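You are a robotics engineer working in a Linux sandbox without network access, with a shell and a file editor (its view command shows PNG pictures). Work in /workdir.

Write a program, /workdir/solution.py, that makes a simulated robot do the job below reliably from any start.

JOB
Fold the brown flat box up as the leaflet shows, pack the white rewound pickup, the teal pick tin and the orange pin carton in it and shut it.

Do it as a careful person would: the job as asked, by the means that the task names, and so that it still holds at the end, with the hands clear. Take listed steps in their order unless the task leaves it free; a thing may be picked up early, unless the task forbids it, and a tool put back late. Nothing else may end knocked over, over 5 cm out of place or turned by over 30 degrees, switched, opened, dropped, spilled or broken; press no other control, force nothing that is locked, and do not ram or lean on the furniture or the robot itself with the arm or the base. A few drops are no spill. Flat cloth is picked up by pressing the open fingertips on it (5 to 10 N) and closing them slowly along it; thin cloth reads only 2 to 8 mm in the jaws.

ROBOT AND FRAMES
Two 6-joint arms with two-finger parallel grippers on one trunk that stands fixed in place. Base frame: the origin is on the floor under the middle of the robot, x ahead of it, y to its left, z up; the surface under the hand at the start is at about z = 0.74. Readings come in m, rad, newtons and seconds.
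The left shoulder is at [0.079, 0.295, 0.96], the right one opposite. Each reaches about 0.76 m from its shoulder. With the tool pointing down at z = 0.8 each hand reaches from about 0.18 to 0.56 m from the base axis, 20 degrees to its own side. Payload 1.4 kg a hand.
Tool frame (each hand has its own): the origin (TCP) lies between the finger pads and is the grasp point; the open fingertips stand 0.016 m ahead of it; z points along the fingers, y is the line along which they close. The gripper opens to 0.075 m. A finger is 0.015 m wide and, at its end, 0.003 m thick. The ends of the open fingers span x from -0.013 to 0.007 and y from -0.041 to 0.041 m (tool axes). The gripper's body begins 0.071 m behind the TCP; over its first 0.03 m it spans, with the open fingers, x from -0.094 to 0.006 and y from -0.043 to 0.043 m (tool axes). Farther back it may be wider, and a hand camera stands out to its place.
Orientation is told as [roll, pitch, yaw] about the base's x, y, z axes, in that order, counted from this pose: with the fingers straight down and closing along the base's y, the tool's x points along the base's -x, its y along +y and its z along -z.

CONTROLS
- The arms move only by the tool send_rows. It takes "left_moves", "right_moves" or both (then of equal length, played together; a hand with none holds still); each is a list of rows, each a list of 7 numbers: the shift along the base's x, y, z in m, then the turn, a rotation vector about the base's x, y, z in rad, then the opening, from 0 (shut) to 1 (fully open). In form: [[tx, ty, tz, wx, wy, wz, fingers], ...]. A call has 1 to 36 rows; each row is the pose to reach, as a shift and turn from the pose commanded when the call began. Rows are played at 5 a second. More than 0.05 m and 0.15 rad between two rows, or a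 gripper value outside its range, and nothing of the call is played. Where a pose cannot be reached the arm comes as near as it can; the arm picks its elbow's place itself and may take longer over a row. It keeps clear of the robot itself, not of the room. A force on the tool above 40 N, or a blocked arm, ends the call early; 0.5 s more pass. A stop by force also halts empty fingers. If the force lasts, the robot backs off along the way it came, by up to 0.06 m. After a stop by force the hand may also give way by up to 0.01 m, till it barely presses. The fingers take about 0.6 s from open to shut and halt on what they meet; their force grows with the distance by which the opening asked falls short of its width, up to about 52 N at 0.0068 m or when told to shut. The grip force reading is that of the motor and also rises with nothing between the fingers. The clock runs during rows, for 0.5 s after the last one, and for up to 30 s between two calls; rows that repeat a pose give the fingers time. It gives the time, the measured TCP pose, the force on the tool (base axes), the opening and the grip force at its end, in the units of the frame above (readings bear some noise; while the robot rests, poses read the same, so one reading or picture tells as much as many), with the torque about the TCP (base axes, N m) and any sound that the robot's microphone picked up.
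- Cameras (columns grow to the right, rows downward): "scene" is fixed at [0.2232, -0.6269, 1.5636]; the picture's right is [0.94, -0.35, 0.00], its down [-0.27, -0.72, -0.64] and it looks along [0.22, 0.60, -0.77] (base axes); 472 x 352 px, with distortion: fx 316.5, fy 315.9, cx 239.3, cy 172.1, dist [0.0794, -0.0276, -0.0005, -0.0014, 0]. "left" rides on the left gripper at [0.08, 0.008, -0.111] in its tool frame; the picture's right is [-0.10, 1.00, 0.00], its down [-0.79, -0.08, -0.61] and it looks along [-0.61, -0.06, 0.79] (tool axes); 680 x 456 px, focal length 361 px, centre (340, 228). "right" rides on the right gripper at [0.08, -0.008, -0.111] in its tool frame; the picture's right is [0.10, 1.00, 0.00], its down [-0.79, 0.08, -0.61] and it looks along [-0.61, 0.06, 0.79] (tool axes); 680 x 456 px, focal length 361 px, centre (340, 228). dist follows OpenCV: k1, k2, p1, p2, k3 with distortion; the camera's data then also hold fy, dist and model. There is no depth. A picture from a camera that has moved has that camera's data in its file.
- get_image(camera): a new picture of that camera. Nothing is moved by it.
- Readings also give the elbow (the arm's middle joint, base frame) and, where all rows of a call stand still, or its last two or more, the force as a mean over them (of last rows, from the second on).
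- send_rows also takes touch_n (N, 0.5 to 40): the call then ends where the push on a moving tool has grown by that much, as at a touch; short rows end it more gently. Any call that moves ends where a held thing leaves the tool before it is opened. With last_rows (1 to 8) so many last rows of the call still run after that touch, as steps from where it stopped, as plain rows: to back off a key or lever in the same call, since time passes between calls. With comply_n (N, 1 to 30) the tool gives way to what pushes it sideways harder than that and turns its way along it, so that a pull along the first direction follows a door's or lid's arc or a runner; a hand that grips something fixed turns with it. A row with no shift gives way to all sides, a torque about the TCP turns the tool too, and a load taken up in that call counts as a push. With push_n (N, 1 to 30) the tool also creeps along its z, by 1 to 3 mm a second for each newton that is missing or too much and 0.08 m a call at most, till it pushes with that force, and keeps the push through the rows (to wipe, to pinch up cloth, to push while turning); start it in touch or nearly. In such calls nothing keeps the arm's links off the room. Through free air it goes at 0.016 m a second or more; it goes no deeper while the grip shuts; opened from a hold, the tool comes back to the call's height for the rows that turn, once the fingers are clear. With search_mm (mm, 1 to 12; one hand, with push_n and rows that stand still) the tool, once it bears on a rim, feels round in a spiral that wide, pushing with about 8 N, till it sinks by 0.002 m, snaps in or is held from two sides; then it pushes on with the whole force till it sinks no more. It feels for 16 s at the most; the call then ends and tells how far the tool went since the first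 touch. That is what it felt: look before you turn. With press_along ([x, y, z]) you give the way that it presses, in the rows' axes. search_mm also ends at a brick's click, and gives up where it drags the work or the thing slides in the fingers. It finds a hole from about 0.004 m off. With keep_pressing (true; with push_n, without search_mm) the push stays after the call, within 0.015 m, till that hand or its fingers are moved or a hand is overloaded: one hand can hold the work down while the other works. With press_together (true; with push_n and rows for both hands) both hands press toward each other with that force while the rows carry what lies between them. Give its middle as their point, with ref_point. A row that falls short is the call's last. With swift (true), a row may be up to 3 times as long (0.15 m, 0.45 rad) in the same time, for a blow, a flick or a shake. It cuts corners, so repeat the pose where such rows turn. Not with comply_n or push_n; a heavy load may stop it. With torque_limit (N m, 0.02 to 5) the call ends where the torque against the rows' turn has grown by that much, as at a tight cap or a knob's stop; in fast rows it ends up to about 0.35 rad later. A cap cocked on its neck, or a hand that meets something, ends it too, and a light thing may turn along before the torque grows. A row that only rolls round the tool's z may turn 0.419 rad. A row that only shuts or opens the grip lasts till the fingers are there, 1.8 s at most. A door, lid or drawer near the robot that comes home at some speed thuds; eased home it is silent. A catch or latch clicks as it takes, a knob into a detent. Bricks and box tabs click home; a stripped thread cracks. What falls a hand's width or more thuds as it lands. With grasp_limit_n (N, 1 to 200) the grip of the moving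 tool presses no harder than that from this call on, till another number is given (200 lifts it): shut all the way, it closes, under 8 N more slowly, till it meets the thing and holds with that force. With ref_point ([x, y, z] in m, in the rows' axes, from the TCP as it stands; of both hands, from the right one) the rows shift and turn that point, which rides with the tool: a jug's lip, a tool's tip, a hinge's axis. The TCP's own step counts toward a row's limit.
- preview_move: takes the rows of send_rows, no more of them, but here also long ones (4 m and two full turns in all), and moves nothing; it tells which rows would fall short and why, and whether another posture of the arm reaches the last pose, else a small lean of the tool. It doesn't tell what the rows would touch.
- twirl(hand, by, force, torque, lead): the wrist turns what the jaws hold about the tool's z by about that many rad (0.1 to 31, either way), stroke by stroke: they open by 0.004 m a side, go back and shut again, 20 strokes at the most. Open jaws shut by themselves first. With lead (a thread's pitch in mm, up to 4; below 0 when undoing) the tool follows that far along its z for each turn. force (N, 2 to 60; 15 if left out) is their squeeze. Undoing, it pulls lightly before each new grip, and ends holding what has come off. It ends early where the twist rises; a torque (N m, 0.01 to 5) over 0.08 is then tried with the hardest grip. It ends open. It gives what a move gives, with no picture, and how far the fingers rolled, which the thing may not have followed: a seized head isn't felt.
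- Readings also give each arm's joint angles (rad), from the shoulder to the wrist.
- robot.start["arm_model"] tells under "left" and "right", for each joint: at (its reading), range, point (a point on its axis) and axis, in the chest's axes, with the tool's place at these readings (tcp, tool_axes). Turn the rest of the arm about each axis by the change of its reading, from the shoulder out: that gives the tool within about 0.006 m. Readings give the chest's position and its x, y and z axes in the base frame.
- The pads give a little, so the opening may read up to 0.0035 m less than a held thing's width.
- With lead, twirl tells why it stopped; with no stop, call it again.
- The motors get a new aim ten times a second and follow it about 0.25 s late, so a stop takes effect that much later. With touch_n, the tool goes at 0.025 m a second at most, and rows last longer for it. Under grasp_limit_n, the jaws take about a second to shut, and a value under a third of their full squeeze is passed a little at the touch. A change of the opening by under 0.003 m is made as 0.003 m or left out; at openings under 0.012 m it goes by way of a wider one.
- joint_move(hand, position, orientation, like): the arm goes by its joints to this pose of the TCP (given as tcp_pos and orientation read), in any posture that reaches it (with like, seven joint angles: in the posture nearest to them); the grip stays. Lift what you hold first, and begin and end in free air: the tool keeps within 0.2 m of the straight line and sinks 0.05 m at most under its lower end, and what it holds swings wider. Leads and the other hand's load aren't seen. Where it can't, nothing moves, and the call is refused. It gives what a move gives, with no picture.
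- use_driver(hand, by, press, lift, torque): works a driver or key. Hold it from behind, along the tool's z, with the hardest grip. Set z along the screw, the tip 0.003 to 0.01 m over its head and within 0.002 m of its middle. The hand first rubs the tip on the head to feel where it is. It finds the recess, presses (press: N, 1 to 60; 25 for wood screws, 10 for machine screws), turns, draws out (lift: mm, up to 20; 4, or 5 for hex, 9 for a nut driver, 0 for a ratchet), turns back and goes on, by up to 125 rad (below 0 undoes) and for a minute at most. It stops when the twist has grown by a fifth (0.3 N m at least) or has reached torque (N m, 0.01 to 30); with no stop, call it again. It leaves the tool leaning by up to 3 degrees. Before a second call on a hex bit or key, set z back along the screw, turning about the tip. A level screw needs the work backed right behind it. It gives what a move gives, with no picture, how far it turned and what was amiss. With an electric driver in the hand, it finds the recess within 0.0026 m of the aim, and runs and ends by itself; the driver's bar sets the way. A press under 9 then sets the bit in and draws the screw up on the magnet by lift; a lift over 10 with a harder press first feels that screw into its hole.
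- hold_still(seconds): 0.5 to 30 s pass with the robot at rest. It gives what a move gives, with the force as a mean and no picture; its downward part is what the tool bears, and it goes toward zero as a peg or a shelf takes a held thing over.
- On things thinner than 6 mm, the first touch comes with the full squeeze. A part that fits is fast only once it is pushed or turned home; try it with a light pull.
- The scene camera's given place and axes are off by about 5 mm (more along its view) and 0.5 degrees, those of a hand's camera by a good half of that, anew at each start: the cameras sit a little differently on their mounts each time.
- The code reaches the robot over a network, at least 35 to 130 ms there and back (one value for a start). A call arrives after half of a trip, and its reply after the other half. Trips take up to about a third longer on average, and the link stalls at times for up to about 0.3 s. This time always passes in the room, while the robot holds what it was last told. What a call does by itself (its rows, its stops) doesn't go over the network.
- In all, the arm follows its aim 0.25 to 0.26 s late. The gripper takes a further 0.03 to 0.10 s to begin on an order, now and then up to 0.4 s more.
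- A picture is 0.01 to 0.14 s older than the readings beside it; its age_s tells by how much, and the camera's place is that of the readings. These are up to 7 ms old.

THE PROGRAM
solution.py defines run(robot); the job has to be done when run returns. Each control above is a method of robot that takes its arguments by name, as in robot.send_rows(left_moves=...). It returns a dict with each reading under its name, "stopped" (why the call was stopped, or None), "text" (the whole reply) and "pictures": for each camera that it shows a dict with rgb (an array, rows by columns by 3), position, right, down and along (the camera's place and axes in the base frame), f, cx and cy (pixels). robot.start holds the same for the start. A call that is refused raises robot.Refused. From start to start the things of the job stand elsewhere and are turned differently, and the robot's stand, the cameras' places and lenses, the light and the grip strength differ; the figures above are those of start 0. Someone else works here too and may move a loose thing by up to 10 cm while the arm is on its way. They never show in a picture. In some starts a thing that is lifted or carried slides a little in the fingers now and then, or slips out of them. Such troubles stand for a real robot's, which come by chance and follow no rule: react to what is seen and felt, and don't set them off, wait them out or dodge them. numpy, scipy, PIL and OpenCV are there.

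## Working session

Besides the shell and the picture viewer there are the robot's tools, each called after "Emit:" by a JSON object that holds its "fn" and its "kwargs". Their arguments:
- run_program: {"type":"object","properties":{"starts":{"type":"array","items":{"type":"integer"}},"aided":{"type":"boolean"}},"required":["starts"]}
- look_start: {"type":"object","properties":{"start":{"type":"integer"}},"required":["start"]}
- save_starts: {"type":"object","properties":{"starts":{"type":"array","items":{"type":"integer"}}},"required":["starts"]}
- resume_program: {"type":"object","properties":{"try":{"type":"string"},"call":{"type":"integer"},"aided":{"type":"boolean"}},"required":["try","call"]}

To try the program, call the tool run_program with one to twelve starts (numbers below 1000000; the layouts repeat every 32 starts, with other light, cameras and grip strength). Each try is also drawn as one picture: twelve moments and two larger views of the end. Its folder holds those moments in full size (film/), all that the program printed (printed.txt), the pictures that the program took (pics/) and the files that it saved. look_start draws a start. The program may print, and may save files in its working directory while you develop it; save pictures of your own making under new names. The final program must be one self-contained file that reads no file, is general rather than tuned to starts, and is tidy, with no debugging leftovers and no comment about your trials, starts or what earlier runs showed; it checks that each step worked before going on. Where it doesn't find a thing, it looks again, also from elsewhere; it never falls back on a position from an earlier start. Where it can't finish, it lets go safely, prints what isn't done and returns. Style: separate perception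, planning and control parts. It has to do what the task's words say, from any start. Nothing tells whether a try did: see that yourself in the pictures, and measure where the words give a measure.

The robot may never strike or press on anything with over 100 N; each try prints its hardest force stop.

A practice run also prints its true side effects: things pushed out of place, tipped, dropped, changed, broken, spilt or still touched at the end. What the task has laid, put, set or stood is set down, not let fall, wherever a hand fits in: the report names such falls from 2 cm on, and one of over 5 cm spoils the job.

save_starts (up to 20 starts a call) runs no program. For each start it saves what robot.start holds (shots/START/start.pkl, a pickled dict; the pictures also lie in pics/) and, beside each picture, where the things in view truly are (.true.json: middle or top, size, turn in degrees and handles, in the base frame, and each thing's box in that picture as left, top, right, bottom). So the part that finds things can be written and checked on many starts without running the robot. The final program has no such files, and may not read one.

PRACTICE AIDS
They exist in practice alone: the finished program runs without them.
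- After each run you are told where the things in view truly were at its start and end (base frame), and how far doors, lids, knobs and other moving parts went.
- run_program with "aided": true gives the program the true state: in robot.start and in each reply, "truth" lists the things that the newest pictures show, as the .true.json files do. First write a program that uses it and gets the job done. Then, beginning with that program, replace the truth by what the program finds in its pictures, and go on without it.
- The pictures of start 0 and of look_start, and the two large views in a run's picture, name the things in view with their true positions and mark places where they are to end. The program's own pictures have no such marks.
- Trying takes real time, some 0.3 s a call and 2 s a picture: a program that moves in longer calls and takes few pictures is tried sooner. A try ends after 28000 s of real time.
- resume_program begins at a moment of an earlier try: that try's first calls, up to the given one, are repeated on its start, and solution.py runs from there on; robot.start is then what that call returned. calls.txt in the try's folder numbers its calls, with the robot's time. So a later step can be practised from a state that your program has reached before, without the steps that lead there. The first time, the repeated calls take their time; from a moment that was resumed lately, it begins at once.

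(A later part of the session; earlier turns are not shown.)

```bash
cd /workdir; ls dev runs; wc -l dev/*.py; cat solution.py
```

```text
dev:
__pycache__
ba.py
base.py
cal1.py
col.py
flat.py
g1.py
h.py
k1.py
lg.py
m0.py
m1.py
m2.py
mont.py
p0_geo.py
p1_vis.py
p2_ctl.py
r1.py
t_find.py

runs:
002_start1
004_start0
005_start0
006_start0
007_start23
008_start23
009_start23
010_start23
011_start23
012_start23
013_start23
   29 dev/ba.py
   65 dev/base.py
   22 dev/cal1.py
   14 dev/col.py
   66 dev/flat.py
   17 dev/g1.py
   56 dev/h.py
   13 dev/k1.py
    6 dev/lg.py
   21 dev/m0.py
    9 dev/m1.py
   15 dev/m2.py
   11 dev/mont.py
  173 dev/p0_geo.py
  221 dev/p1_vis.py
  189 dev/p2_ctl.py
   16 dev/r1.py
   15 dev/t_find.py
  958 total
import sys; sys.path.insert(0,'/workdir/dev')
from h import *
@main
def run(robot):
    rig,e=restore(robot,'008_start23','held'); B=e['B']; L=rig.arms['left']
    def Hd(dx=0): return (hp(B,(30+dx,0,-16),0,(20,0)),0)
    rig.move(right=[Hd()]); rig.look('left')
    def ang(n='left side'): return robot.truth[n]['now']
    def tip(f=0): return (apply(inverse(B)@L.tool,TIP+f*MM*Y)*1000)[[0,2]].round(1).tolist()
    def tilt(): z=(inverse(B)@L.tool)[:3,2]; return round(np.arctan2(z[0],-z[2])/DEG)
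    def F(): return (L.force@B[:3,:3])[[0,2]].round()
    for lean,depth,st in [(12,50,.004),(12,50,.002),(12,40,.004),(5,50,.004),(20,50,.004),(15,65,.004)]:
        def P(x,z): return (hp(B,(x,0,z),0,(-lean,0)),0)
        rig.move(left=[P(-147,40),P(-147,6),P(-147,-4)],step=.02); zc=tip()[1]
        rig.move(left=[P(-147,zc),P(-141+depth,zc)],right=[Hd(),Hd(-depth*.4)],step=.005); s=f'lean{lean} d{depth} st{st} zc{zc} push {tip()} F{F()} t{tilt()} a{ang():.0f}'
        rig.move(left=[P(-141+depth,zc+15)],step=st); s+=f'| {tip()} F{F()} a{ang():.0f}'
        rig.move(left=[P(-141+depth,zc+30)],step=st); s+=f'| {tip()} F{F()} a{ang():.0f}'
        rig.move(left=[P(-155,zc+30),P(-155,55)],right=[Hd()],step=.015); s+=f' rest a{ang():.0f}'
        if ang()>1:
            rig.move(left=[P(-100,55),P(-100,20),P(-125,20),P(-125,-4),P(-125,45)],step=.015); s+=f' flat a{ang():.0f}'
        print(s,robot.truth['']['centre'][:2])
```

```bash
cd /workdir/dev; cat p0_geo.py p2_ctl.py h.py
```

```text
"""Folds a flat mailer box, packs three small things in it and shuts it."""
import cv2
import numpy as np
from scipy.ndimage import map_coordinates
from scipy.optimize import least_squares
from scipy.spatial.transform import Rotation

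# ============================================================================
# Geometry: poses, the box, the hand and the arm
# ============================================================================

MM = 0.001
DEG = np.pi / 180
TABLE_Z = 0.74
CARD = 3 * MM
X, Y, Z = np.eye(3)
TOOL_DOWN = np.diag([-1.0, 1.0, -1.0])
HANDS = ("left", "right")


def turn(vector):
    """The matrix of a rotation vector."""
    return cv2.Rodrigues(np.asarray(vector, float).reshape(3, 1))[0]


def turn_vector(matrix):
    return Rotation.from_matrix(matrix).as_rotvec()


def pose(position=(0, 0, 0), rotation=None):
    result = np.eye(4)
    result[:3, 3] = position
    if rotation is not None:
        result[:3, :3] = rotation
    return result


def inverse(frame):
    return pose(-frame[:3, :3].T @ frame[:3, 3], frame[:3, :3].T)


def apply(frame, points):
    return np.asarray(points, float) @ frame[:3, :3].T + frame[:3, 3]


def about(point, vector):
    """The motion that turns by a rotation vector about a point."""
    rotation = turn(vector)
    return pose(np.asarray(point) - rotation @ point, rotation)


def blend(first, second, share):
    swing = turn_vector(second[:3, :3] @ first[:3, :3].T)
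    return pose(first[:3, 3] + share * (second[:3, 3] - first[:3, 3]), turn(share * swing) @ first[:3, :3])


def on_table(x, y, yaw):
    return pose((x, y, TABLE_Z), turn(yaw * Z))


def yaw_of(frame):
    return np.arctan2(frame[1, 0], frame[0, 0])


def wrap(angle, period=2 * np.pi):
    return (angle + period / 2) % period - period / 2


def unit(vector):
    return vector / np.linalg.norm(vector, axis=-1, keepdims=True)


class Panel:
    """One stiff piece of the blank, in the flat blank's frame (mm).

    The frame lies on the table under the middle of the box's floor: x runs to
    the right along the long walls and y toward the lid.
    """

    def __init__(self, parent, hinge, axis, outline, creases):
        self.parent = parent
        self.hinge = np.array([*hinge, 1.5]) * MM
        self.axis = np.array(axis, float)
        self.outline = np.array(outline, float) * MM
        self.creases = creases


def make_panels():
    def both_halves(half):
        return half + [(-x, y) for x, y in half[::-1]]

    panels = {
        "floor": Panel(None, (0, 0), X, both_halves([(96.5, -56.6), (96.5, 56.6)]), (0, 1, 2, 3)),
        "front": Panel("floor", (0, -56.6), -X, both_halves([(98, -99.7), (98, -56.6)]), (1, 3)),
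        "top": Panel("front", (0, -99.7), -X, both_halves([(94, -106.5), (94.3, -99.7)]), (1, 3)),
        "inner": Panel("top", (0, -106.5), -X, both_halves(
            [(36, -147.7), (38, -150.7), (69, -150.7), (71, -147.7), (91, -147.7), (94, -106.5)]), (5,)),
        "back": Panel("floor", (0, 56.6), X, both_halves([(96.5, 56.6), (96.5, 99.8)]), (1, 3)),
        "lid": Panel("back", (0, 99.8), X, both_halves([(92, 99.8), (92, 202.6)]), (0, 1, 2, 3)),
        "flap": Panel("lid", (0, 202.6), X, both_halves([(88, 202.6), (76, 238.2)]), (3,)),
    }
    for name, s in (("right", 1), ("left", -1)):
        def sided(outline, s=s):
            return [(s * x, y) for x, y in outline]

        panels[name + " side"] = Panel("floor", (s * 96.5, 0), -s * Y, sided(
            [(96.5, -53), (139.9, -53), (139.9, 53), (96.5, 53)]), (0, 2, 3))
        panels[name + " front ear"] = Panel(name + " side", (0, -53), -X, sided(
            [(100, -53), (100, -109.1), (128.1, -109.1), (138, -89.4), (138, -53)]), (4,))
        panels[name + " back ear"] = Panel(name + " side", (0, 53), X, sided(
            [(99.6, 53), (99.6, 104.1), (128.1, 104.1), (138, 84.1), (138, 53)]), (4,))
        panels[name + " wing"] = Panel("lid", (s * 92, 0), -s * Y, sided(
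            [(92, 107.9), (100.5, 109.6), (109.7, 116.1), (119.1, 129.2), (127.5, 145.4), (127.5, 183.1),
             (92, 196.8)]), (6,))
    return panels


PANELS = make_panels()
SLOTS = [np.array([(s * 35, -52.5), (s * 72, -52.5), (s * 72, -47.1), (s * 35, -47.1)]) * MM for s in (1, -1)]


def panel_frames(angles):
    """For each panel, the motion from its place in the flat blank to its folded place."""
    frames = {}
    for name, panel in PANELS.items():
        fold = about(panel.hinge, panel.axis * angles.get(name, 0.0))
        frames[name] = frames[panel.parent] @ fold if panel.parent else fold
    return frames


class Chain:
    """Forward and inverse kinematics of one arm, as its motors reckon them."""

    JOINTS = [0, 1, 3, 4, 5, 6]

    def __init__(self, start, hand):
        model = start["arm_model"][hand]
        chest = np.array(start["chest position"])
        self.home = np.array(model["at"])[self.JOINTS]
        self.limits = np.array(model["range"])[self.JOINTS]
        self.points = np.array(model["point"])[self.JOINTS] + chest
        self.axes = unit(np.array(model["axis"])[self.JOINTS])
        self.tool = pose(np.array(model["tcp"]) + chest,
                         Rotation.from_matrix(np.array(model["tool_axes"]).T).as_matrix())

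    def links(self, joints):
        """The tool's pose and a point and the direction of each joint's axis."""
        frame, points, axes = np.eye(4), [], []
        for point, axis, change in zip(self.points, self.axes, joints - self.home):
            points.append(apply(frame, point))
            axes.append(frame[:3, :3] @ axis)
            frame = frame @ about(point, axis * change)
        return frame @ self.tool, np.array(points), np.array(axes)

    def forward(self, joints):
        return self.links(joints)[0]

    def solve(self, goal, joints):
        """The joint angles nearest to the goal, and by how much they miss it."""
        for _ in range(30):
            tool, points, axes = self.links(joints)
            error = np.r_[goal[:3, 3] - tool[:3, 3], 0.2 * turn_vector(goal[:3, :3] @ tool[:3, :3].T)]
            if np.abs(error).max() < 2e-5:
                break
            jacobian = np.vstack([np.cross(axes, tool[:3, 3] - points).T, 0.2 * axes.T])
            step = np.linalg.solve(jacobian.T @ jacobian + 1e-5 * np.eye(6), jacobian.T @ error)
            joints = np.clip(joints + step * min(1.0, 0.4 / np.abs(step).max()), *self.limits.T)
        return joints, np.linalg.norm(error)

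    def margin(self, joints):
        return np.minimum(joints - self.limits[:, 0], self.limits[:, 1] - joints).min()


from p1_vis import *  # DEV
# ============================================================================
# Control
# ============================================================================

OPENING = 75 * MM
TIP = np.array([1.5, 0, 16]) * MM


class GiveUp(Exception):
    """The job can't go on."""


class Arm:
    """One arm: what it was told, what it reads, and how its true pose differs from that."""

    WRIST_SAG = 0.012

    def __init__(self, start, hand):
        self.hand = hand
        self.chain = Chain(start, hand)
        self.offsets = np.zeros(6)
        self.mount = np.zeros(6)
        self.grip = min(1.0, start[hand + "_width"] / OPENING)
        self.update(start)
        self.told = self.read

    def update(self, reply):
        orientation = Rotation.from_euler("xyz", reply[self.hand + "_orientation"]).as_matrix()
        self.read = pose(reply[self.hand + "_tcp_pos"], orientation @ TOOL_DOWN)
        self.joints = self.chain.solve(self.read, np.array(reply[self.hand + "_joint angles"])[Chain.JOINTS])[0]
        self.width = reply[self.hand + "_width"]
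        self.force = np.array(reply[self.hand + "_force"])

    def bend(self, joints, offsets=None):
        """By how much the true joint angles exceed the read ones."""
        tool, points, axes = self.chain.links(joints)
        weight = apply(tool, [-0.04, 0, -0.13])
        sag = np.zeros(6)
        sag[3] = self.WRIST_SAG * axes[3] @ np.cross(weight - points[3], -12 * Z)
        return (self.offsets if offsets is None else offsets) + sag

    def true_tool(self, joints, offsets=None):
        return self.chain.forward(joints + self.bend(joints, offsets))

    def true_camera(self, shot, offsets=None, mount=None):
        on_tool = inverse(self.chain.forward(shot.joints)) @ shot.told
        return nudged(self.true_tool(shot.joints, offsets) @ on_tool, self.mount if mount is None else mount)

    @property
    def tool(self):
        """Where the tool truly is."""
        return self.true_tool(self.joints)

    @property
    def aim(self):
        """Where the tool would truly be if it stood at the pose that it was told."""
        return self.true_tool(self.chain.solve(self.told, self.joints)[0])

    def order_for(self, goal, joints):
        """The pose to tell for a true pose, its joint angles, and by how much the arm falls short of it."""
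        bend = self.bend(joints)
        true, miss = self.chain.solve(goal, joints + bend)
        joints = true - self.bend(true - bend)
        return self.chain.forward(joints), joints, miss + max(0.0, -self.chain.margin(joints)) * 0.2


class Rig:
    """The two arms and the cameras."""

    def __init__(self, robot):
        self.robot = robot
        self.arms = {hand: Arm(robot.start, hand) for hand in HANDS}
        self.reply = robot.start
        self.heard = []

    def take(self, reply):
        self.reply = reply
        for arm in self.arms.values():
            arm.update(reply)
        self.heard += [line for line in reply["text"].splitlines() if "sound" in line or "click" in line]

    def shot_of(self, camera, picture):
        if camera not in self.arms:
            return Shot(picture)
        shot = Shot(picture, camera, self.arms[camera].joints)
        shot.camera = self.arms[camera].true_camera(shot)
        return shot

    def look(self, camera):
        return self.shot_of(camera, self.robot.get_image(camera=camera)["pictures"][camera])

    def wait(self, seconds=0.5):
        self.take(self.robot.hold_still(seconds=seconds))

    def move(self, step=0.03, swing=0.12, rest=0, limits=None, **paths):
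        """Takes the hands through lists of (true pose, opening), in step with each other.

        None for a pose or an opening keeps it. Gives why the move was stopped, or None.
        """
        now = {hand: (self.arms[hand].aim, self.arms[hand].grip) for hand in paths}
        rows = {hand: [] for hand in paths}
        for index in range(max(map(len, paths.values()))):
            goals, count = {}, 1
            for hand, path in paths.items():
                goal, width = path[index] if index < len(path) else (None, None)
                start, grip = now[hand]
                goal = start if goal is None else goal
                goals[hand] = (goal, grip if width is None else float(np.clip(width / OPENING, 0, 1)))
                count = max(count, np.linalg.norm(goal[:3, 3] - start[:3, 3]) / step,
                            np.linalg.norm(turn_vector(goal[:3, :3] @ start[:3, :3].T)) / swing,
                            abs(goals[hand][1] - grip) / 0.35)
            count = int(np.ceil(count - 1e-3))
            for hand in paths:
                (start, grip), (goal, end_grip) = now[hand], goals[hand]
                rows[hand] += [(blend(start, goal, k / count), grip + (end_grip - grip) * k / count)
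                               for k in range(1, count + 1)]
            now = goals
        orders = {hand: self.orders(hand, rows[hand] + rows[hand][-1:] * rest) for hand in paths}
        for first in range(0, len(next(iter(orders.values()))), 36):
            stopped = self.send({hand: order[first:first + 36] for hand, order in orders.items()}, limits or {})
            if stopped:
                return stopped
        return None

    def orders(self, hand, rows):
        arm, joints, result = self.arms[hand], self.arms[hand].joints, []
        for goal, grip in rows:
            order, joints, miss = arm.order_for(goal, joints)
            if miss > 0.004:
                raise GiveUp(f"the {hand} arm can't reach {np.round(goal[:3, 3], 3)}")
            result.append((order, grip))
        return result

    def send(self, orders, limits):
        moves = {}
        for hand, order in orders.items():
            told = self.arms[hand].told
            moves[hand + "_moves"] = [[*map(float, goal[:3, 3] - told[:3, 3]),
                                       *map(float, turn_vector(goal[:3, :3] @ told[:3, :3].T)), float(grip)]
                                      for goal, grip in order]
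        reply = self.robot.send_rows(**moves, **limits)
        self.take(reply)
        for hand, order in orders.items():
            arm = self.arms[hand]
            arm.told, arm.grip = order[-1]
            if reply["stopped"]:
                arm.told = arm.read
        return reply["stopped"]


def hand_pose(tip, yaw=0.0, lean=(0.0, 0.0), finger=0.0):
    """The tool's pose with a fingertip at a point.

    The hand is turned by yaw, and then its top leans over by the vector lean (rad) about that fingertip.
    finger is the tip's place along the closing line.
    """
    rotation = turn(np.cross(Z, [*lean, 0.0])) @ turn(yaw * Z) @ TOOL_DOWN
    return pose(np.asarray(tip) - rotation @ (TIP + finger * Y), rotation)


def calibrate(rig, fits):
    """Fits both arms' joint offsets and camera mounts to views of the blank, and gives the blank's pose."""
    guess = fits[0].box
    start = np.array([*guess[:2, 3], yaw_of(guess)])
    prior = np.r_[[0.015, 0.015, 0.03, 0.06, 0.06, 0.06], [0.005] * 3, [0.0025] * 3]
    slack = np.diag(np.r_[[0.003] * 3, [0.0007] * 3] ** 2)
    weights = [np.linalg.cholesky(np.linalg.inv(np.linalg.inv(fit.information) + slack)).T for fit in fits]

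    def split(x):
        return {hand: x[12 * i:12 * i + 12] * prior for i, hand in enumerate(HANDS)}, on_table(*(start + 0.02 * x[24:]))

    def residuals(x):
        errors, box = split(x)
        result = [x[:24]]
        for fit, weight in zip(fits, weights):
            error = errors[fit.shot.hand]
            seen = rig.arms[fit.shot.hand].true_camera(fit.shot, error[:6], error[6:]) @ fit.view
            gap = inverse(box) @ seen
            result.append(weight @ np.r_[turn_vector(gap[:3, :3]), gap[:3, 3]])
        return np.concatenate(result)

    solution = least_squares(residuals, np.zeros(27), loss="soft_l1", f_scale=2.0, max_nfev=20)
    errors, box = split(solution.x)
    for hand, error in errors.items():
        rig.arms[hand].offsets, rig.arms[hand].mount = error[:6], error[6:]
    return box, np.abs(solution.fun[24:]).reshape(-1, 6).max(1)


"""experiment harness"""
from p2_ctl import *
import pickle,os,time
np.set_printoptions(precision=1,suppress=True,linewidth=220)
SIGN={'left':1,'right':-1}
class Log:
    def __init__(s,robot): s.r=robot; s.start=robot.start; s.Refused=robot.Refused; s.log=[('start',{},robot.start)]; s.n=0; s.truth={}; s.eat(robot.start)
    def eat(s,o):
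        s.fresh={t['name'].replace('brown flat box','').strip():t for t in o.get('truth') or []}; s.truth.update(s.fresh)
    def __getattr__(s,n):
        def f(**k):
            o=getattr(s.r,n)(**k); s.log.append((n,k,o)); s.n+=1; s.eat(o); return o
        return f
    def save(s): pickle.dump(s.log,open('log.pkl','wb'))
SHORT={'left side':'LS','right side':'RS','left front ear':'lfe','right front ear':'rfe','left back ear':'lbe','right back ear':'rbe','front wall':'FW','wall top':'top','inner wall':'IW','back wall':'BW','lid':'lid','lid flap':'flap','left lid wing':'lw','right lid wing':'rw'}
def ck(rig,name,**extra):
    pickle.dump(dict(n=rig.robot.n,arms=rig.arms,extra=extra),open(f'ck_{name}.pkl','wb')); print(f'CK {name} call {rig.robot.n}')
def restore(robot,run,name):
    d=pickle.load(open(f'/workdir/runs/{run}/ck_{name}.pkl','rb')); rig=Rig.__new__(Rig); rig.robot=robot; rig.arms=d['arms']; rig.heard=[]; rig.reply=robot.start; robot.n=d['n']; return rig,d['extra']
def rep(rig,B,tag='',hands=HANDS):
    f=rig.robot.fresh; s=f'[{rig.robot.n}] {tag}: '+' '.join(f"{v}={f[k]['now']:.0f}" for k,v in SHORT.items() if k in f and abs(f[k]['now'])>.5)
    if '' in f: b=f['']; s+=f" box{(np.array(b['centre'])*1000).round().astype(int).tolist()} {b['yaw']:.0f} t{b['tilt']}"
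    for h in hands:
        a=rig.arms[h]; s+=f" |{h[0]} tip{(apply(inverse(B)@a.tool,TIP)*1000).round(1).tolist()} F{(a.force@B[:3,:3]).round().astype(int).tolist()} w{a.width*1000:.0f}"
    if rig.reply['stopped']: s+=' STOP '+rig.reply['stopped']
    if rig.heard: s+=' '+str(rig.heard); rig.heard=[]
    print(s)
def park(h): return hand_pose((.27,SIGN[h]*.33,.96),-SIGN[h]*.3)
def views(h,c):
    s=SIGN[h]
    return [hand_pose((c[0]-.03,c[1]+s*.10,.89),-s*.9,(0,s*.15)),hand_pose((c[0]-.07,c[1]+s*.03,.92),0),hand_pose((c[0]-.06,c[1]+s*.03,.87),-s*.3,(-.35,0)),hand_pose((c[0]-.04,c[1]-s*.04,.87),s*.7,(0,s*.3))]
def setup(robot):
    rig=Rig(robot); sh=[rig.shot_of(c,robot.start['pictures'][c]) for c in ('scene','left','right')]
    E,_=search_blank(sh,(.4,.03),.26,np.arange(0,360,5)*DEG,cell=.006)
    rig.move(left=[(park('left'),0)],right=[(park('right'),0)],step=.045); fits=[]
    for h in HANDS:
        for v in views(h,E[:2,3]):
            try: rig.move(**{h:[(v,0)]},step=.04,rest=1)
            except GiveUp as e: print(e); continue
            s=rig.look(h); E2,sc=search_blank([s],E[:2,3],.05,yaw_of(E)+np.arange(-12,13,2)*DEG)
            f=BoxFit(s,E2,{},np.r_[[.06]*3,[.02]*3],spans=(20,14,9,6,4,3)); fits.append(f)
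        rig.move(**{h:[(park(h),0)]},step=.04)
    B,err=calibrate(rig,fits)
    print('fits',[(f.count,round(f.share,2)) for f in fits],err,B[:2,3]*1000,yaw_of(B)/DEG)
    for h in HANDS: print(rig.arms[h].offsets/DEG,rig.arms[h].mount*1000)
    return rig,B
def hp(B,tip,yaw=0,lean=(0,0),finger=0):
    """box frame, mm & degrees; yaw 0 = slanted edge toward lid"""
    return B@hand_pose(np.array(tip)*MM,(yaw+90)*DEG,np.array(lean)*DEG,finger*MM)
def main(go):
    def run(robot):
        robot=Log(robot)
        try: go(robot)
        except GiveUp as e: print('GIVEUP',e)
        finally: robot.save()
    return run
```

```bash
cd /workdir/dev; cat p1_vis.py; cat ../runs/012_start23/solution.py; cat mont.py lg.py
```

```text
from p0_geo import *  # DEV
# ============================================================================
# Perception
# ============================================================================


class Shot:
    """A picture with its camera's pose in the base frame."""

    def __init__(self, picture, hand=None, joints=None):
        self.hand, self.joints = hand, joints
        axes = np.array([picture["right"], picture["down"], picture["along"]], float).T
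        self.told = pose(picture["position"], Rotation.from_matrix(axes).as_matrix())
        self.camera = self.told
        self.focal = np.array([picture["f"], picture.get("fy", picture["f"])])
        self.centre = np.array([picture["cx"], picture["cy"]]) - 0.5
        self.distortion = picture.get("dist")
        self.rgb = cv2.GaussianBlur(np.asarray(picture["rgb"], np.float32), (0, 0), 0.7)
        self.light = self.rgb.mean(-1)
        logs = np.log(self.rgb + 4)
        self.warmth = logs[..., 0] - logs[..., 2]
        self.green = logs[..., 1] - (logs[..., 0] + logs[..., 2]) / 2

    def pixels(self, points):
        """Pixels of points given in the camera's frame."""
        flat = points[..., :2] / np.maximum(points[..., 2:], 0.01)
        if self.distortion is not None:
            k1, k2, p1, p2, k3 = self.distortion
            a, b = np.clip(flat[..., 0], -1.1, 1.1), np.clip(flat[..., 1], -1.1, 1.1)
            r2 = a * a + b * b
            gain = 1 + k1 * r2 + k2 * r2 ** 2 + k3 * r2 ** 3
            flat = np.stack([a * gain + 2 * p1 * a * b + p2 * (r2 + 2 * a * a),
                             b * gain + p1 * (r2 + 2 * b * b) + 2 * p2 * a * b], -1)
        return flat * self.focal + self.centre

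    def project(self, points):
        return self.pixels(apply(inverse(self.camera), points))

    def inside(self, pixels, border=1):
        height, width = self.light.shape
        return ((pixels[..., 0] >= border) & (pixels[..., 0] <= width - 1 - border)
                & (pixels[..., 1] >= border) & (pixels[..., 1] <= height - 1 - border))

    def card_evidence(self):
        """+1 where the picture shows card, -1 where it shows something else, 0 where the robot may hide it."""
        card = (self.warmth > 0.3) & (self.warmth < 0.95) & (self.green > 0.0) & (self.green < 0.25)
        return np.where(self.light < 55, 0.0, np.where(card, 1.0, -1.0)).astype(np.float32)


def sample(image, pixels):
    return map_coordinates(image, [pixels[..., 1], pixels[..., 0]], order=1, cval=0.0)


def blank_template(cell, size):
    """The flat blank as +1 with a rim of -1, seen from above."""
    mask = np.zeros((size, size), np.uint8)
    for panel in PANELS.values():
        cv2.fillPoly(mask, [np.round((panel.outline / cell + size // 2) * 16).astype(np.int32)], 1, shift=4)
    width = 2 * int(round(0.016 / cell)) + 1
    kernel = cv2.getStructuringElement(cv2.MORPH_ELLIPSE, (width, width))
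    rim = cv2.dilate(mask, kernel) - mask
    core = cv2.erode(mask, kernel)
    return mask - 0.6 * core.astype(np.float32) - rim


def search_blank(shots, centre, reach, yaws, cell=0.004):
    """The flat blank's pose by a template search on the table's plane, and the share of it that agrees."""
    size = 2 * int(0.28 / cell) + 1
    steps = np.arange(-int(reach / cell) - size // 2, int(reach / cell) + size // 2 + 1) * cell
    xs, ys = np.meshgrid(centre[0] + steps, centre[1] + steps)
    ground = np.stack([xs, ys, np.full_like(xs, TABLE_Z + CARD)], -1)
    evidence = sum(sample(shot.card_evidence(), shot.project(ground)) for shot in shots)
    evidence = np.clip(evidence, -1, 1).astype(np.float32)
    template = blank_template(cell, size).astype(np.float32)
    best = (-np.inf, None)
    for yaw in yaws:
        warp = cv2.getRotationMatrix2D((size // 2, size // 2), -yaw / DEG, 1.0)
        scores = cv2.matchTemplate(evidence, cv2.warpAffine(template, warp, (size, size)), cv2.TM_CCORR)
        row, column = np.unravel_index(scores.argmax(), scores.shape)
        if scores[row, column] > best[0]:
            place = row + size // 2, column + size // 2
            best = (scores[row, column], on_table(xs[place], ys[place], yaw))
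    return best[1], best[0] / np.abs(template).sum()


def rim_points(step=4 * MM):
    """Points along every panel's rim: the panel, the point and the outward direction."""
    names, points, normals = [], [], []
    loops = [(name, panel.outline, 1) for name, panel in PANELS.items()] + [("floor", slot, -1) for slot in SLOTS]
    for name, loop, way in loops:
        ends = np.roll(loop, -1, 0)
        way *= np.sign(np.sum(loop[:, 0] * ends[:, 1] - loop[:, 1] * ends[:, 0]))
        for a, b in zip(loop, ends):
            length = np.linalg.norm(b - a)
            count = int((length - 4 * MM) / step)
            along = (b - a) / length
            for distance in 2 * MM + (np.arange(count) + 0.5) / max(count, 1) * (length - 4 * MM):
                names.append(name)
                points.append([*(a + distance * along), CARD / 2])
                normals.append([way * along[1], -way * along[0], 0])
    return np.array(names), np.array(points), np.array(normals)


RIM_NAMES, RIM_POINTS, RIM_NORMALS = rim_points()


def fold_points(frames, names, points):
    result = np.empty_like(points)
    for name in set(names):
        chosen = names == name
        result[chosen] = apply(frames[name], points[chosen])
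    return result


def draw_box(shot, view, frames):
    """The box's silhouette, where view is the box's pose in the camera's frame."""
    mask = np.zeros(shot.light.shape, np.uint8)

    def corners(name, loop, height):
        points = apply(view @ frames[name], np.c_[loop, np.full(len(loop), height)])
        return np.round(np.clip(shot.pixels(points), -4000, 4000) * 16).astype(np.int32)

    for name, panel in PANELS.items():
        low, high = corners(name, panel.outline, 0.0), corners(name, panel.outline, CARD)
        for face in (low, high):
            cv2.fillPoly(mask, [face], 1, shift=4)
        for i in range(len(low)):
            cv2.fillConvexPoly(mask, np.array([low[i - 1], low[i], high[i], high[i - 1]]), 1, shift=4)
        if name == "floor":
            for slot in SLOTS:
                cv2.fillPoly(mask, [corners(name, slot, CARD)], 0, shift=4)
    return mask


class Matches:
    """Where a picture shows the card's border near the silhouette of the box as believed."""

    def __init__(self, shot, view, angles, span, skip=()):
        frames = panel_frames(angles)

        def pixels(points):
            return shot.pixels(apply(view, fold_points(frames, RIM_NAMES, points)))

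        middle = pixels(RIM_POINTS)
        along = unit(pixels(RIM_POINTS + 1e-4 * np.cross(Z, RIM_NORMALS)) - middle + 1e-9)
        normal = np.c_[along[:, 1], -along[:, 0]]
        normal *= np.sign(np.sum(normal * (pixels(RIM_POINTS + 1e-4 * RIM_NORMALS) - middle), 1))[:, None]
        face = np.sign(np.sum(normal * (pixels(RIM_POINTS + 1e-4 * Z) - middle), 1))
        points = RIM_POINTS + face[:, None] * Z * CARD / 2
        here = pixels(points)
        steps = np.arange(-span - 3, span + 3.01, 0.5)
        lines = here[:, None] + normal[:, None] * steps[:, None]
        depth = apply(view, fold_points(frames, RIM_NAMES, points))[:, 2]
        free = sample(draw_box(shot, view, frames).astype(np.float32), here + 2.5 * normal) < 0.1
        usable = free & shot.inside(lines).all(1) & (depth > 0.04) & ~np.isin(RIM_NAMES, skip)

        warmth, light = sample(shot.warmth, lines), sample(shot.light, lines)
        drop = warmth[:, :-6] - warmth[:, 6:]
        lit = np.minimum(light[:, :-6], light[:, 6:]) > 42
        weight = np.exp(-0.5 * (steps[3:-3] / (1.2 * span)) ** 2)
        index = np.clip((drop * lit * weight).argmax(1), 1, drop.shape[1] - 2)
        rows = np.arange(len(index))
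        found = usable & lit[rows, index] & (drop[rows, index] > 0.15) & (warmth[rows, index] < 1.1)
        tint = sample(shot.rgb[..., 0] - shot.rgb[..., 2], lines)
        window = np.clip(index[:, None] + 3 + np.arange(-4, 5), 0, len(steps) - 1)
        fall = np.maximum(-np.diff(np.take_along_axis(tint, window, 1), axis=1), 0) ** 2 + 1e-9
        offset = steps[index + 3] + (fall @ (np.arange(-3.5, 4) * 0.5)) / fall.sum(1)

        self.shot = shot
        self.expected = RIM_NAMES[usable & (light[:, len(steps) // 2] > 42)]
        self.names, self.points, self.normal = RIM_NAMES[found], points[found], normal[found]
        self.target = (here + normal * offset[:, None])[found]

    def errors(self, view, angles):
        points = fold_points(panel_frames(angles), self.names, self.points)
        return np.sum((self.shot.pixels(apply(view, points)) - self.target) * self.normal, 1)


def nudged(frame, change):
    """A frame turned and shifted in its own axes."""
    return frame @ pose(change[3:6], turn(change[:3]))


class BoxFit:
    """The box's pose and fold angles, fitted to its silhouette in one picture.

    spread holds the uncertainty of the turn and the shift in the box's axes; loose maps the folds that
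    may have moved to their uncertainty.
    """

    def __init__(self, shot, box, angles, spread, loose=None, spans=(14, 9, 6, 4, 3), skip=()):
        loose = loose or {}
        scale = np.r_[spread, list(loose.values())]
        view = inverse(shot.camera) @ box

        def state(x):
            change = x * scale
            bent = {name: angles.get(name, 0.0) + step for name, step in zip(loose, change[6:])}
            return nudged(view, change), {**angles, **bent}

        x = np.zeros(len(scale))
        for span in spans:
            matches = Matches(shot, *state(x), span, skip)
            soft = span / 6

            def residuals(x):
                errors = matches.errors(*state(x)) / soft
                return np.r_[np.sign(errors) * np.sqrt(np.log1p(errors ** 2)) * 0.7, x]

            solution = least_squares(residuals, x, max_nfev=15)
            x = solution.x
        self.shot = shot
        self.view, self.angles = state(x)
        self.box = shot.camera @ self.view
        self.information = (solution.jac.T @ solution.jac / np.outer(scale, scale))[:6, :6]
        self.agreeing = matches.names[np.abs(matches.errors(self.view, self.angles)) < 1.2]
        self.expected = matches.expected
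        self.count = len(self.agreeing)
        self.share = self.count / max(len(self.expected), 1)


import sys; sys.path.insert(0,'/workdir/dev')
from h import *
@main
def run(robot):
    rig,e=restore(robot,'008_start23','held'); B=e['B']; L=rig.arms['left']
    rig.move(right=[(hp(B,(40,0,8),0,(20,0)),0),(hp(B,(40,0,-16),0,(20,0)),0)]); rig.look('left')
    def ang(n='left side'): return robot.truth[n]['now']
    def tip(f=0): return (apply(inverse(B)@L.tool,TIP+f*MM*Y)*1000)[[0,2]].round(1).tolist()
    def P(x,z,lean=8): return (hp(B,(x,0,z),0,(-lean,0)),0)
    rig.move(left=[P(-146,25),P(-146,6),P(-146,-4)],step=.02); zc=tip()[1]
    rig.move(left=[P(-146,zc-1),P(-109,zc-2)],step=.004); print('push',tip(),L.force@B[:3,:3],ang())
    rig.move(left=[P(-109,zc+30)],step=.004); print('lift',tip(),ang())
    if ang()<20: return
    rig.move(left=[P(-150,28),P(-150,3,20)],step=.015); print('rest',ang()); ck(rig,'lifted',B=B)
    def W(a,r=30): return P(-96.5-r*np.cos(a*DEG)-3.5*np.sin(a*DEG),max(3,r*np.sin(a*DEG)-3.5*np.cos(a*DEG)),20 if a<60 else 10)
    for a,hold in [(60,0),(95,0),(95,0),(95,15),(115,0),(130,0),(145,0),(160,0)]:
        rig.move(left=[W(b) for b in range(10,a+1,5)],step=.01); s=f'{a}: tip{tip()} F{(L.force@B[:3,:3])[[0,2]].round()} at {ang()}'
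        if hold: rig.wait(hold); s+=f' held {ang()}'
        rig.move(left=[W(b) for b in range(a-10,9,-10)],step=.02); s+=f' rest {ang()}'
        if a in (60,130): rig.wait(15); s+=f' later {ang()}'
        print(s)
    rig.look('left')
import cv2,glob,numpy as np,sys
# usage: mont.py out cols scale files...
out,cols,sc=sys.argv[1],int(sys.argv[2]),float(sys.argv[3])
ims=[]
for f in sys.argv[4:]:
    im=cv2.imread(f)
    if 'left' in f.split('/')[-1] or 'right' in f.split('/')[-1]: im=im[::-1,::-1]
    im=cv2.resize(im,(int(680*sc),int(456*sc)),interpolation=cv2.INTER_AREA if sc<1 else cv2.INTER_CUBIC)
    cv2.putText(im,f.split('/')[-1][:-4],(3,14),0,0.5,(0,255,255),1); ims.append(im)
while len(ims)%cols: ims.append(ims[0]*0)
cv2.imwrite(out,np.vstack([np.hstack(ims[i:i+cols]) for i in range(0,len(ims),cols)]))
import sys; from h import *
run,ckr,ckn,hand,a,b=sys.argv[1:7]
d=pickle.load(open(f'/workdir/runs/{ckr}/ck_{ckn}.pkl','rb')); B=d['extra']['B']; A=d['arms'][hand]
for i,(n,k,o) in enumerate(pickle.load(open(f'/workdir/runs/{run}/log.pkl','rb'))[int(a):int(b)]):
    if 'time' in o:
        A.update(o); z=(inverse(B)@A.tool)[:3,2]; print(i+int(a),n,o['time'],apply(inverse(B)@A.tool,TIP)*1000,z*57.3,A.force@B[:3,:3],o['stopped'],len(k.get(hand+'_moves',[])))
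```

View /workdir/start0/pics/000_scene.png

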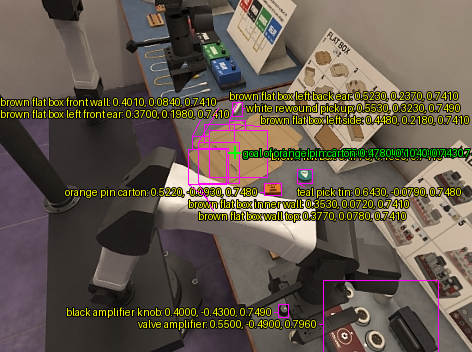

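```bash
cd /workdir; cat runs/013_start23/printed.txt; cat runs/008_start23/solution.py; ls runs/013_start23 runs/013_start23/film; cat shots/23/pics/*scene.true.json | head -150
```

```text
lean12 d50 st0.004 zc-2.1 push [-136.3, -2.6] F[-16.  12.] t1 a-0| [-135.6, 5.6] F[-13.  -2.] a8| [-130.5, 22.1] F[-11.   1.] a32 rest a10 flat a9 [0.388, -0.02]
lean12 d50 st0.002 zc-2.1 push [-137.3, -3.0] F[-17.  12.] t1 a7| [-135.7, 6.4] F[-13.   0.] a18| [-127.7, 22.7] F[-8.  2.] a43 rest a19 flat a12 [0.388, -0.019]
lean12 d40 st0.004 zc-2.1 push [-138.0, -2.7] F[-15.  10.] t3 a11| [-136.2, 7.5] F[-10.   1.] a24| [-126.8, 22.8] F[-7.  1.] a49 rest a22 flat a14 [0.388, -0.019]
lean5 d50 st0.004 zc-1.7 push [-139.1, -0.3] F[-18.   5.] t-6 a14| [-134.4, 13.1] F[-13.   3.] a33| [-118.8, 28.3] F[-7.  6.] a64 rest a30 flat a15 [0.387, -0.018]
lean20 d50 st0.004 zc-2.3 push [-136.2, -4.0] F[-21.  21.] t9 a14| [-135.8, 3.1] F[-14.   3.] a21| [-121.9, 22.9] F[-11.   8.] a55 rest a37 flat a18 [0.387, -0.018]
lean15 d65 st0.004 zc-2.0 push [-137.0, -3.7] F[-25.  17.] t0 a15| [-134.8, 6.7] F[-17.   6.] a28| [-94.5, 26.7] F[-4.  4.] a101 rest a53 flat a27 [0.387, -0.017]
import sys; sys.path.insert(0,'/workdir/dev')
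from h import *
@main
def run(robot):
    rig,e=restore(robot,'007_start23','cal'); B=e['B']; L=rig.arms['left']
    rig.move(right=[(hp(B,(30,0,80),0,(20,0)),0),(hp(B,(30,0,10),0,(20,0)),0),(hp(B,(30,0,-4),0,(20,0)),0)],left=[(hp(B,(-147,0,80),0,(0,0)),0),(hp(B,(-147,0,15),0,(0,0)),0)])
    rig.look('left'); ck(rig,'held',B=B)
    def P(x,z,lean=0): return hp(B,(x,0,z),0,(-lean,0))
    def arc(a,r): return -96.5-r*np.cos(a*DEG),r*np.sin(a*DEG)
    for top in (30,60,90):
        rig.move(left=[(P(-147,15),0),(P(-147,-3),0)],step=.01); zc=apply(inverse(B)@L.tool,TIP)[2]*1000; rep(rig,B,'touch',['left'])
        rig.move(left=[(P(-147,zc),0),(P(-134,zc),0)],step=.004); rep(rig,B,'push',['left'])
        for a in range(15,top+1,15):
            x,z=arc(a,37); rig.move(left=[(P(x,z+zc),0)],step=.004); rep(rig,B,f'a{a}',['left'])
        rig.move(left=[(P(-150,z),0)],step=.01); rep(rig,B,'back',['left'])
        rig.wait(3); rep(rig,B,'wait',['left'])
    rig.look('left')
runs/013_start23:
calls.txt
film
film.png
log.pkl
pics
printed.txt
solution.py

runs/013_start23/film:
00_31s.png
01_38s.png
02_54s.png
03_61s.png
04_69s.png
05_75s.png
06_87s.png
07_96s.png
08_101s.png
09_109s.png
10_124s.png
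11_124s.png
{"time_s": 0.0, "things": [{"name": "brown flat box", "centre": [0.388, -0.02, 0.741], "size": [0.193, 0.113, 0.003], "yaw": -92.0, "tilt": 0, "foot_top_z": [0.74, 0.743], "box": [180, 184, 243, 247]}, {"name": "white rewound pickup", "centre": [0.276, 0.185, 0.749], "size": [0.072, 0.024, 0.018], "yaw": 19.0, "tilt": 0, "foot_top_z": [0.74, 0.757], "box": [215, 290, 250, 303]}, {"name": "brown flat box inside", "top": [0.39, -0.02, 0.743], "size": [0.166, 0.076], "yaw": -92.0}, {"name": "teal pick tin", "centre": [0.32, -0.238, 0.748], "size": [0.048, 0.048, 0.016], "yaw": 25.0, "tilt": 0, "foot_top_z": [0.74, 0.757], "box": [273, 152, 279, 160]}, {"name": "orange pin carton", "centre": [0.537, -0.254, 0.748], "size": [0.05, 0.034, 0.017], "yaw": -43.0, "tilt": 0, "foot_top_z": [0.74, 0.757], "box": [191, 122, 209, 140]}, {"name": "brown flat box left front ear", "centre": [0.311, 0.1, 0.741], "handles": [[0.29, 0.092, 0.741]], "moves": "turns", "axis": [0.03, 1.0, 0.0], "pivot": [0.338, 0.1, 0.741], "now": -0.0, "shut_open": [90.0, 0.0], "box": [216, 247, 246, 267]}, {"name": "brown flat box inner wall", "centre": [0.261, -0.016, 0.741], "handles": [[0.247, -0.016, 0.741]], "moves": "turns", "axis": [0.03, 1.0, 0.0], "pivot": [0.282, -0.017, 0.741], "now": -0.0, "shut_open": [90.0, 0.0], "box": [246, 192, 287, 258]}, {"name": "brown flat box wall top", "centre": [0.285, -0.017, 0.741], "moves": "turns", "axis": [0.03, 1.0, 0.0], "pivot": [0.288, -0.017, 0.741], "now": -0.0, "shut_open": [90.0, 0.0], "box": [243, 191, 272, 253]}, {"name": "brown flat box front wall", "centre": [0.31, -0.018, 0.741], "moves": "turns", "axis": [0.03, 1.0, 0.0], "pivot": [0.331, -0.019, 0.741], "now": -0.0, "shut_open": [90.0, 0.0], "box": [225, 185, 270, 254]}, {"name": "brown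 flat box left side", "centre": [0.392, 0.098, 0.741], "moves": "turns", "axis": [1.0, -0.03, 0.0], "pivot": [0.391, 0.076, 0.741], "now": 0.0, "shut_open": [90.0, 0.0], "box": [173, 232, 224, 263]}, {"name": "brown flat box right front ear", "centre": [0.304, -0.136, 0.741], "handles": [[0.283, -0.131, 0.741]], "moves": "turns", "axis": [0.03, 1.0, 0.0], "pivot": [0.331, -0.137, 0.741], "now": -0.0, "shut_open": [90.0, 0.0], "box": [255, 177, 277, 191]}, {"name": "brown flat box right side", "centre": [0.384, -0.138, 0.741], "moves": "turns", "axis": [-1.0, 0.03, 0.0], "pivot": [0.385, -0.117, 0.741], "now": 0.0, "shut_open": [90.0, 0.0], "box": [215, 166, 230, 176]}, {"name": "brown flat box left back ear", "centre": [0.469, 0.095, 0.741], "handles": [[0.487, 0.086, 0.741]], "moves": "turns", "axis": [-0.03, -1.0, 0.0], "pivot": [0.445, 0.097, 0.741], "now": 0.0, "shut_open": [90.0, 0.0], "box": [156, 226, 180, 246]}, {"name": "brown flat box back wall", "centre": [0.466, -0.023, 0.741], "moves": "turns", "axis": [-0.03, -1.0, 0.0], "pivot": [0.445, -0.022, 0.741], "now": -0.0, "shut_open": [90.0, 0.0], "box": [163, 169, 207, 231]}, {"name": "brown flat box right back ear", "centre": [0.462, -0.14, 0.741], "handles": [[0.48, -0.137, 0.741]], "moves": "turns", "axis": [-0.03, -1.0, 0.0], "pivot": [0.438, -0.141, 0.741], "now": 0.0, "shut_open": [90.0, 0.0], "box": [198, 160, 218, 173]}, {"name": "small valve", "centre": [0.358, -0.379, 0.778], "size": [0.021, 0.021, 0.053], "yaw": -90.0, "tilt": 0, "foot_top_z": [0.752, 0.804]}]}
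```

```bash
cd /workdir; ls runs/004_start0/pics runs/005_start0/pics runs/006_start0/pics | grep png | head -60; ls *.png /tmp/*.png 2>/dev/null
```

```text
000_left.png
000_right.png
000_scene.png
002_left.png
004_left.png
006_left.png
000_left.png
000_right.png
000_scene.png
007_left.png
010_left.png
018_left.png
021_left.png
027_left.png
030_left.png
034_right.png
036_right.png
038_right.png
041_right.png
043_right.png
000_left.png
000_right.png
000_scene.png
004_left.png
008_left.png
011_left.png
015_left.png
018_left.png
021_left.png
026_left.png
029_left.png
033_left.png
036_left.png
039_left.png
043_left.png
046_left.png
052_right.png
055_right.png
059_right.png
062_right.png
066_right.png
076_right.png
079_right.png
083_right.png
085_right.png
089_right.png
092_right.png
095_right.png
099_right.png
```

```bash
cd /workdir; python dev/mont.py /tmp/m.png 3 0.6 runs/004_start0/pics/00[246]_left.png runs/006_start0/pics/00[48]_left.png runs/006_start0/pics/011_left.png; ls /workdir /workdir/tmp 2>/dev/null
```

```text
/workdir:
dev
pics
runs
shots
solution.py
start0
tmp

/workdir/tmp:
a.png
a0.png
a1.png
a2.png
a3.png
fits.pkl
fits2.pkl
l0.png
m_scene0.png
m_scene1.png
s0.png
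```

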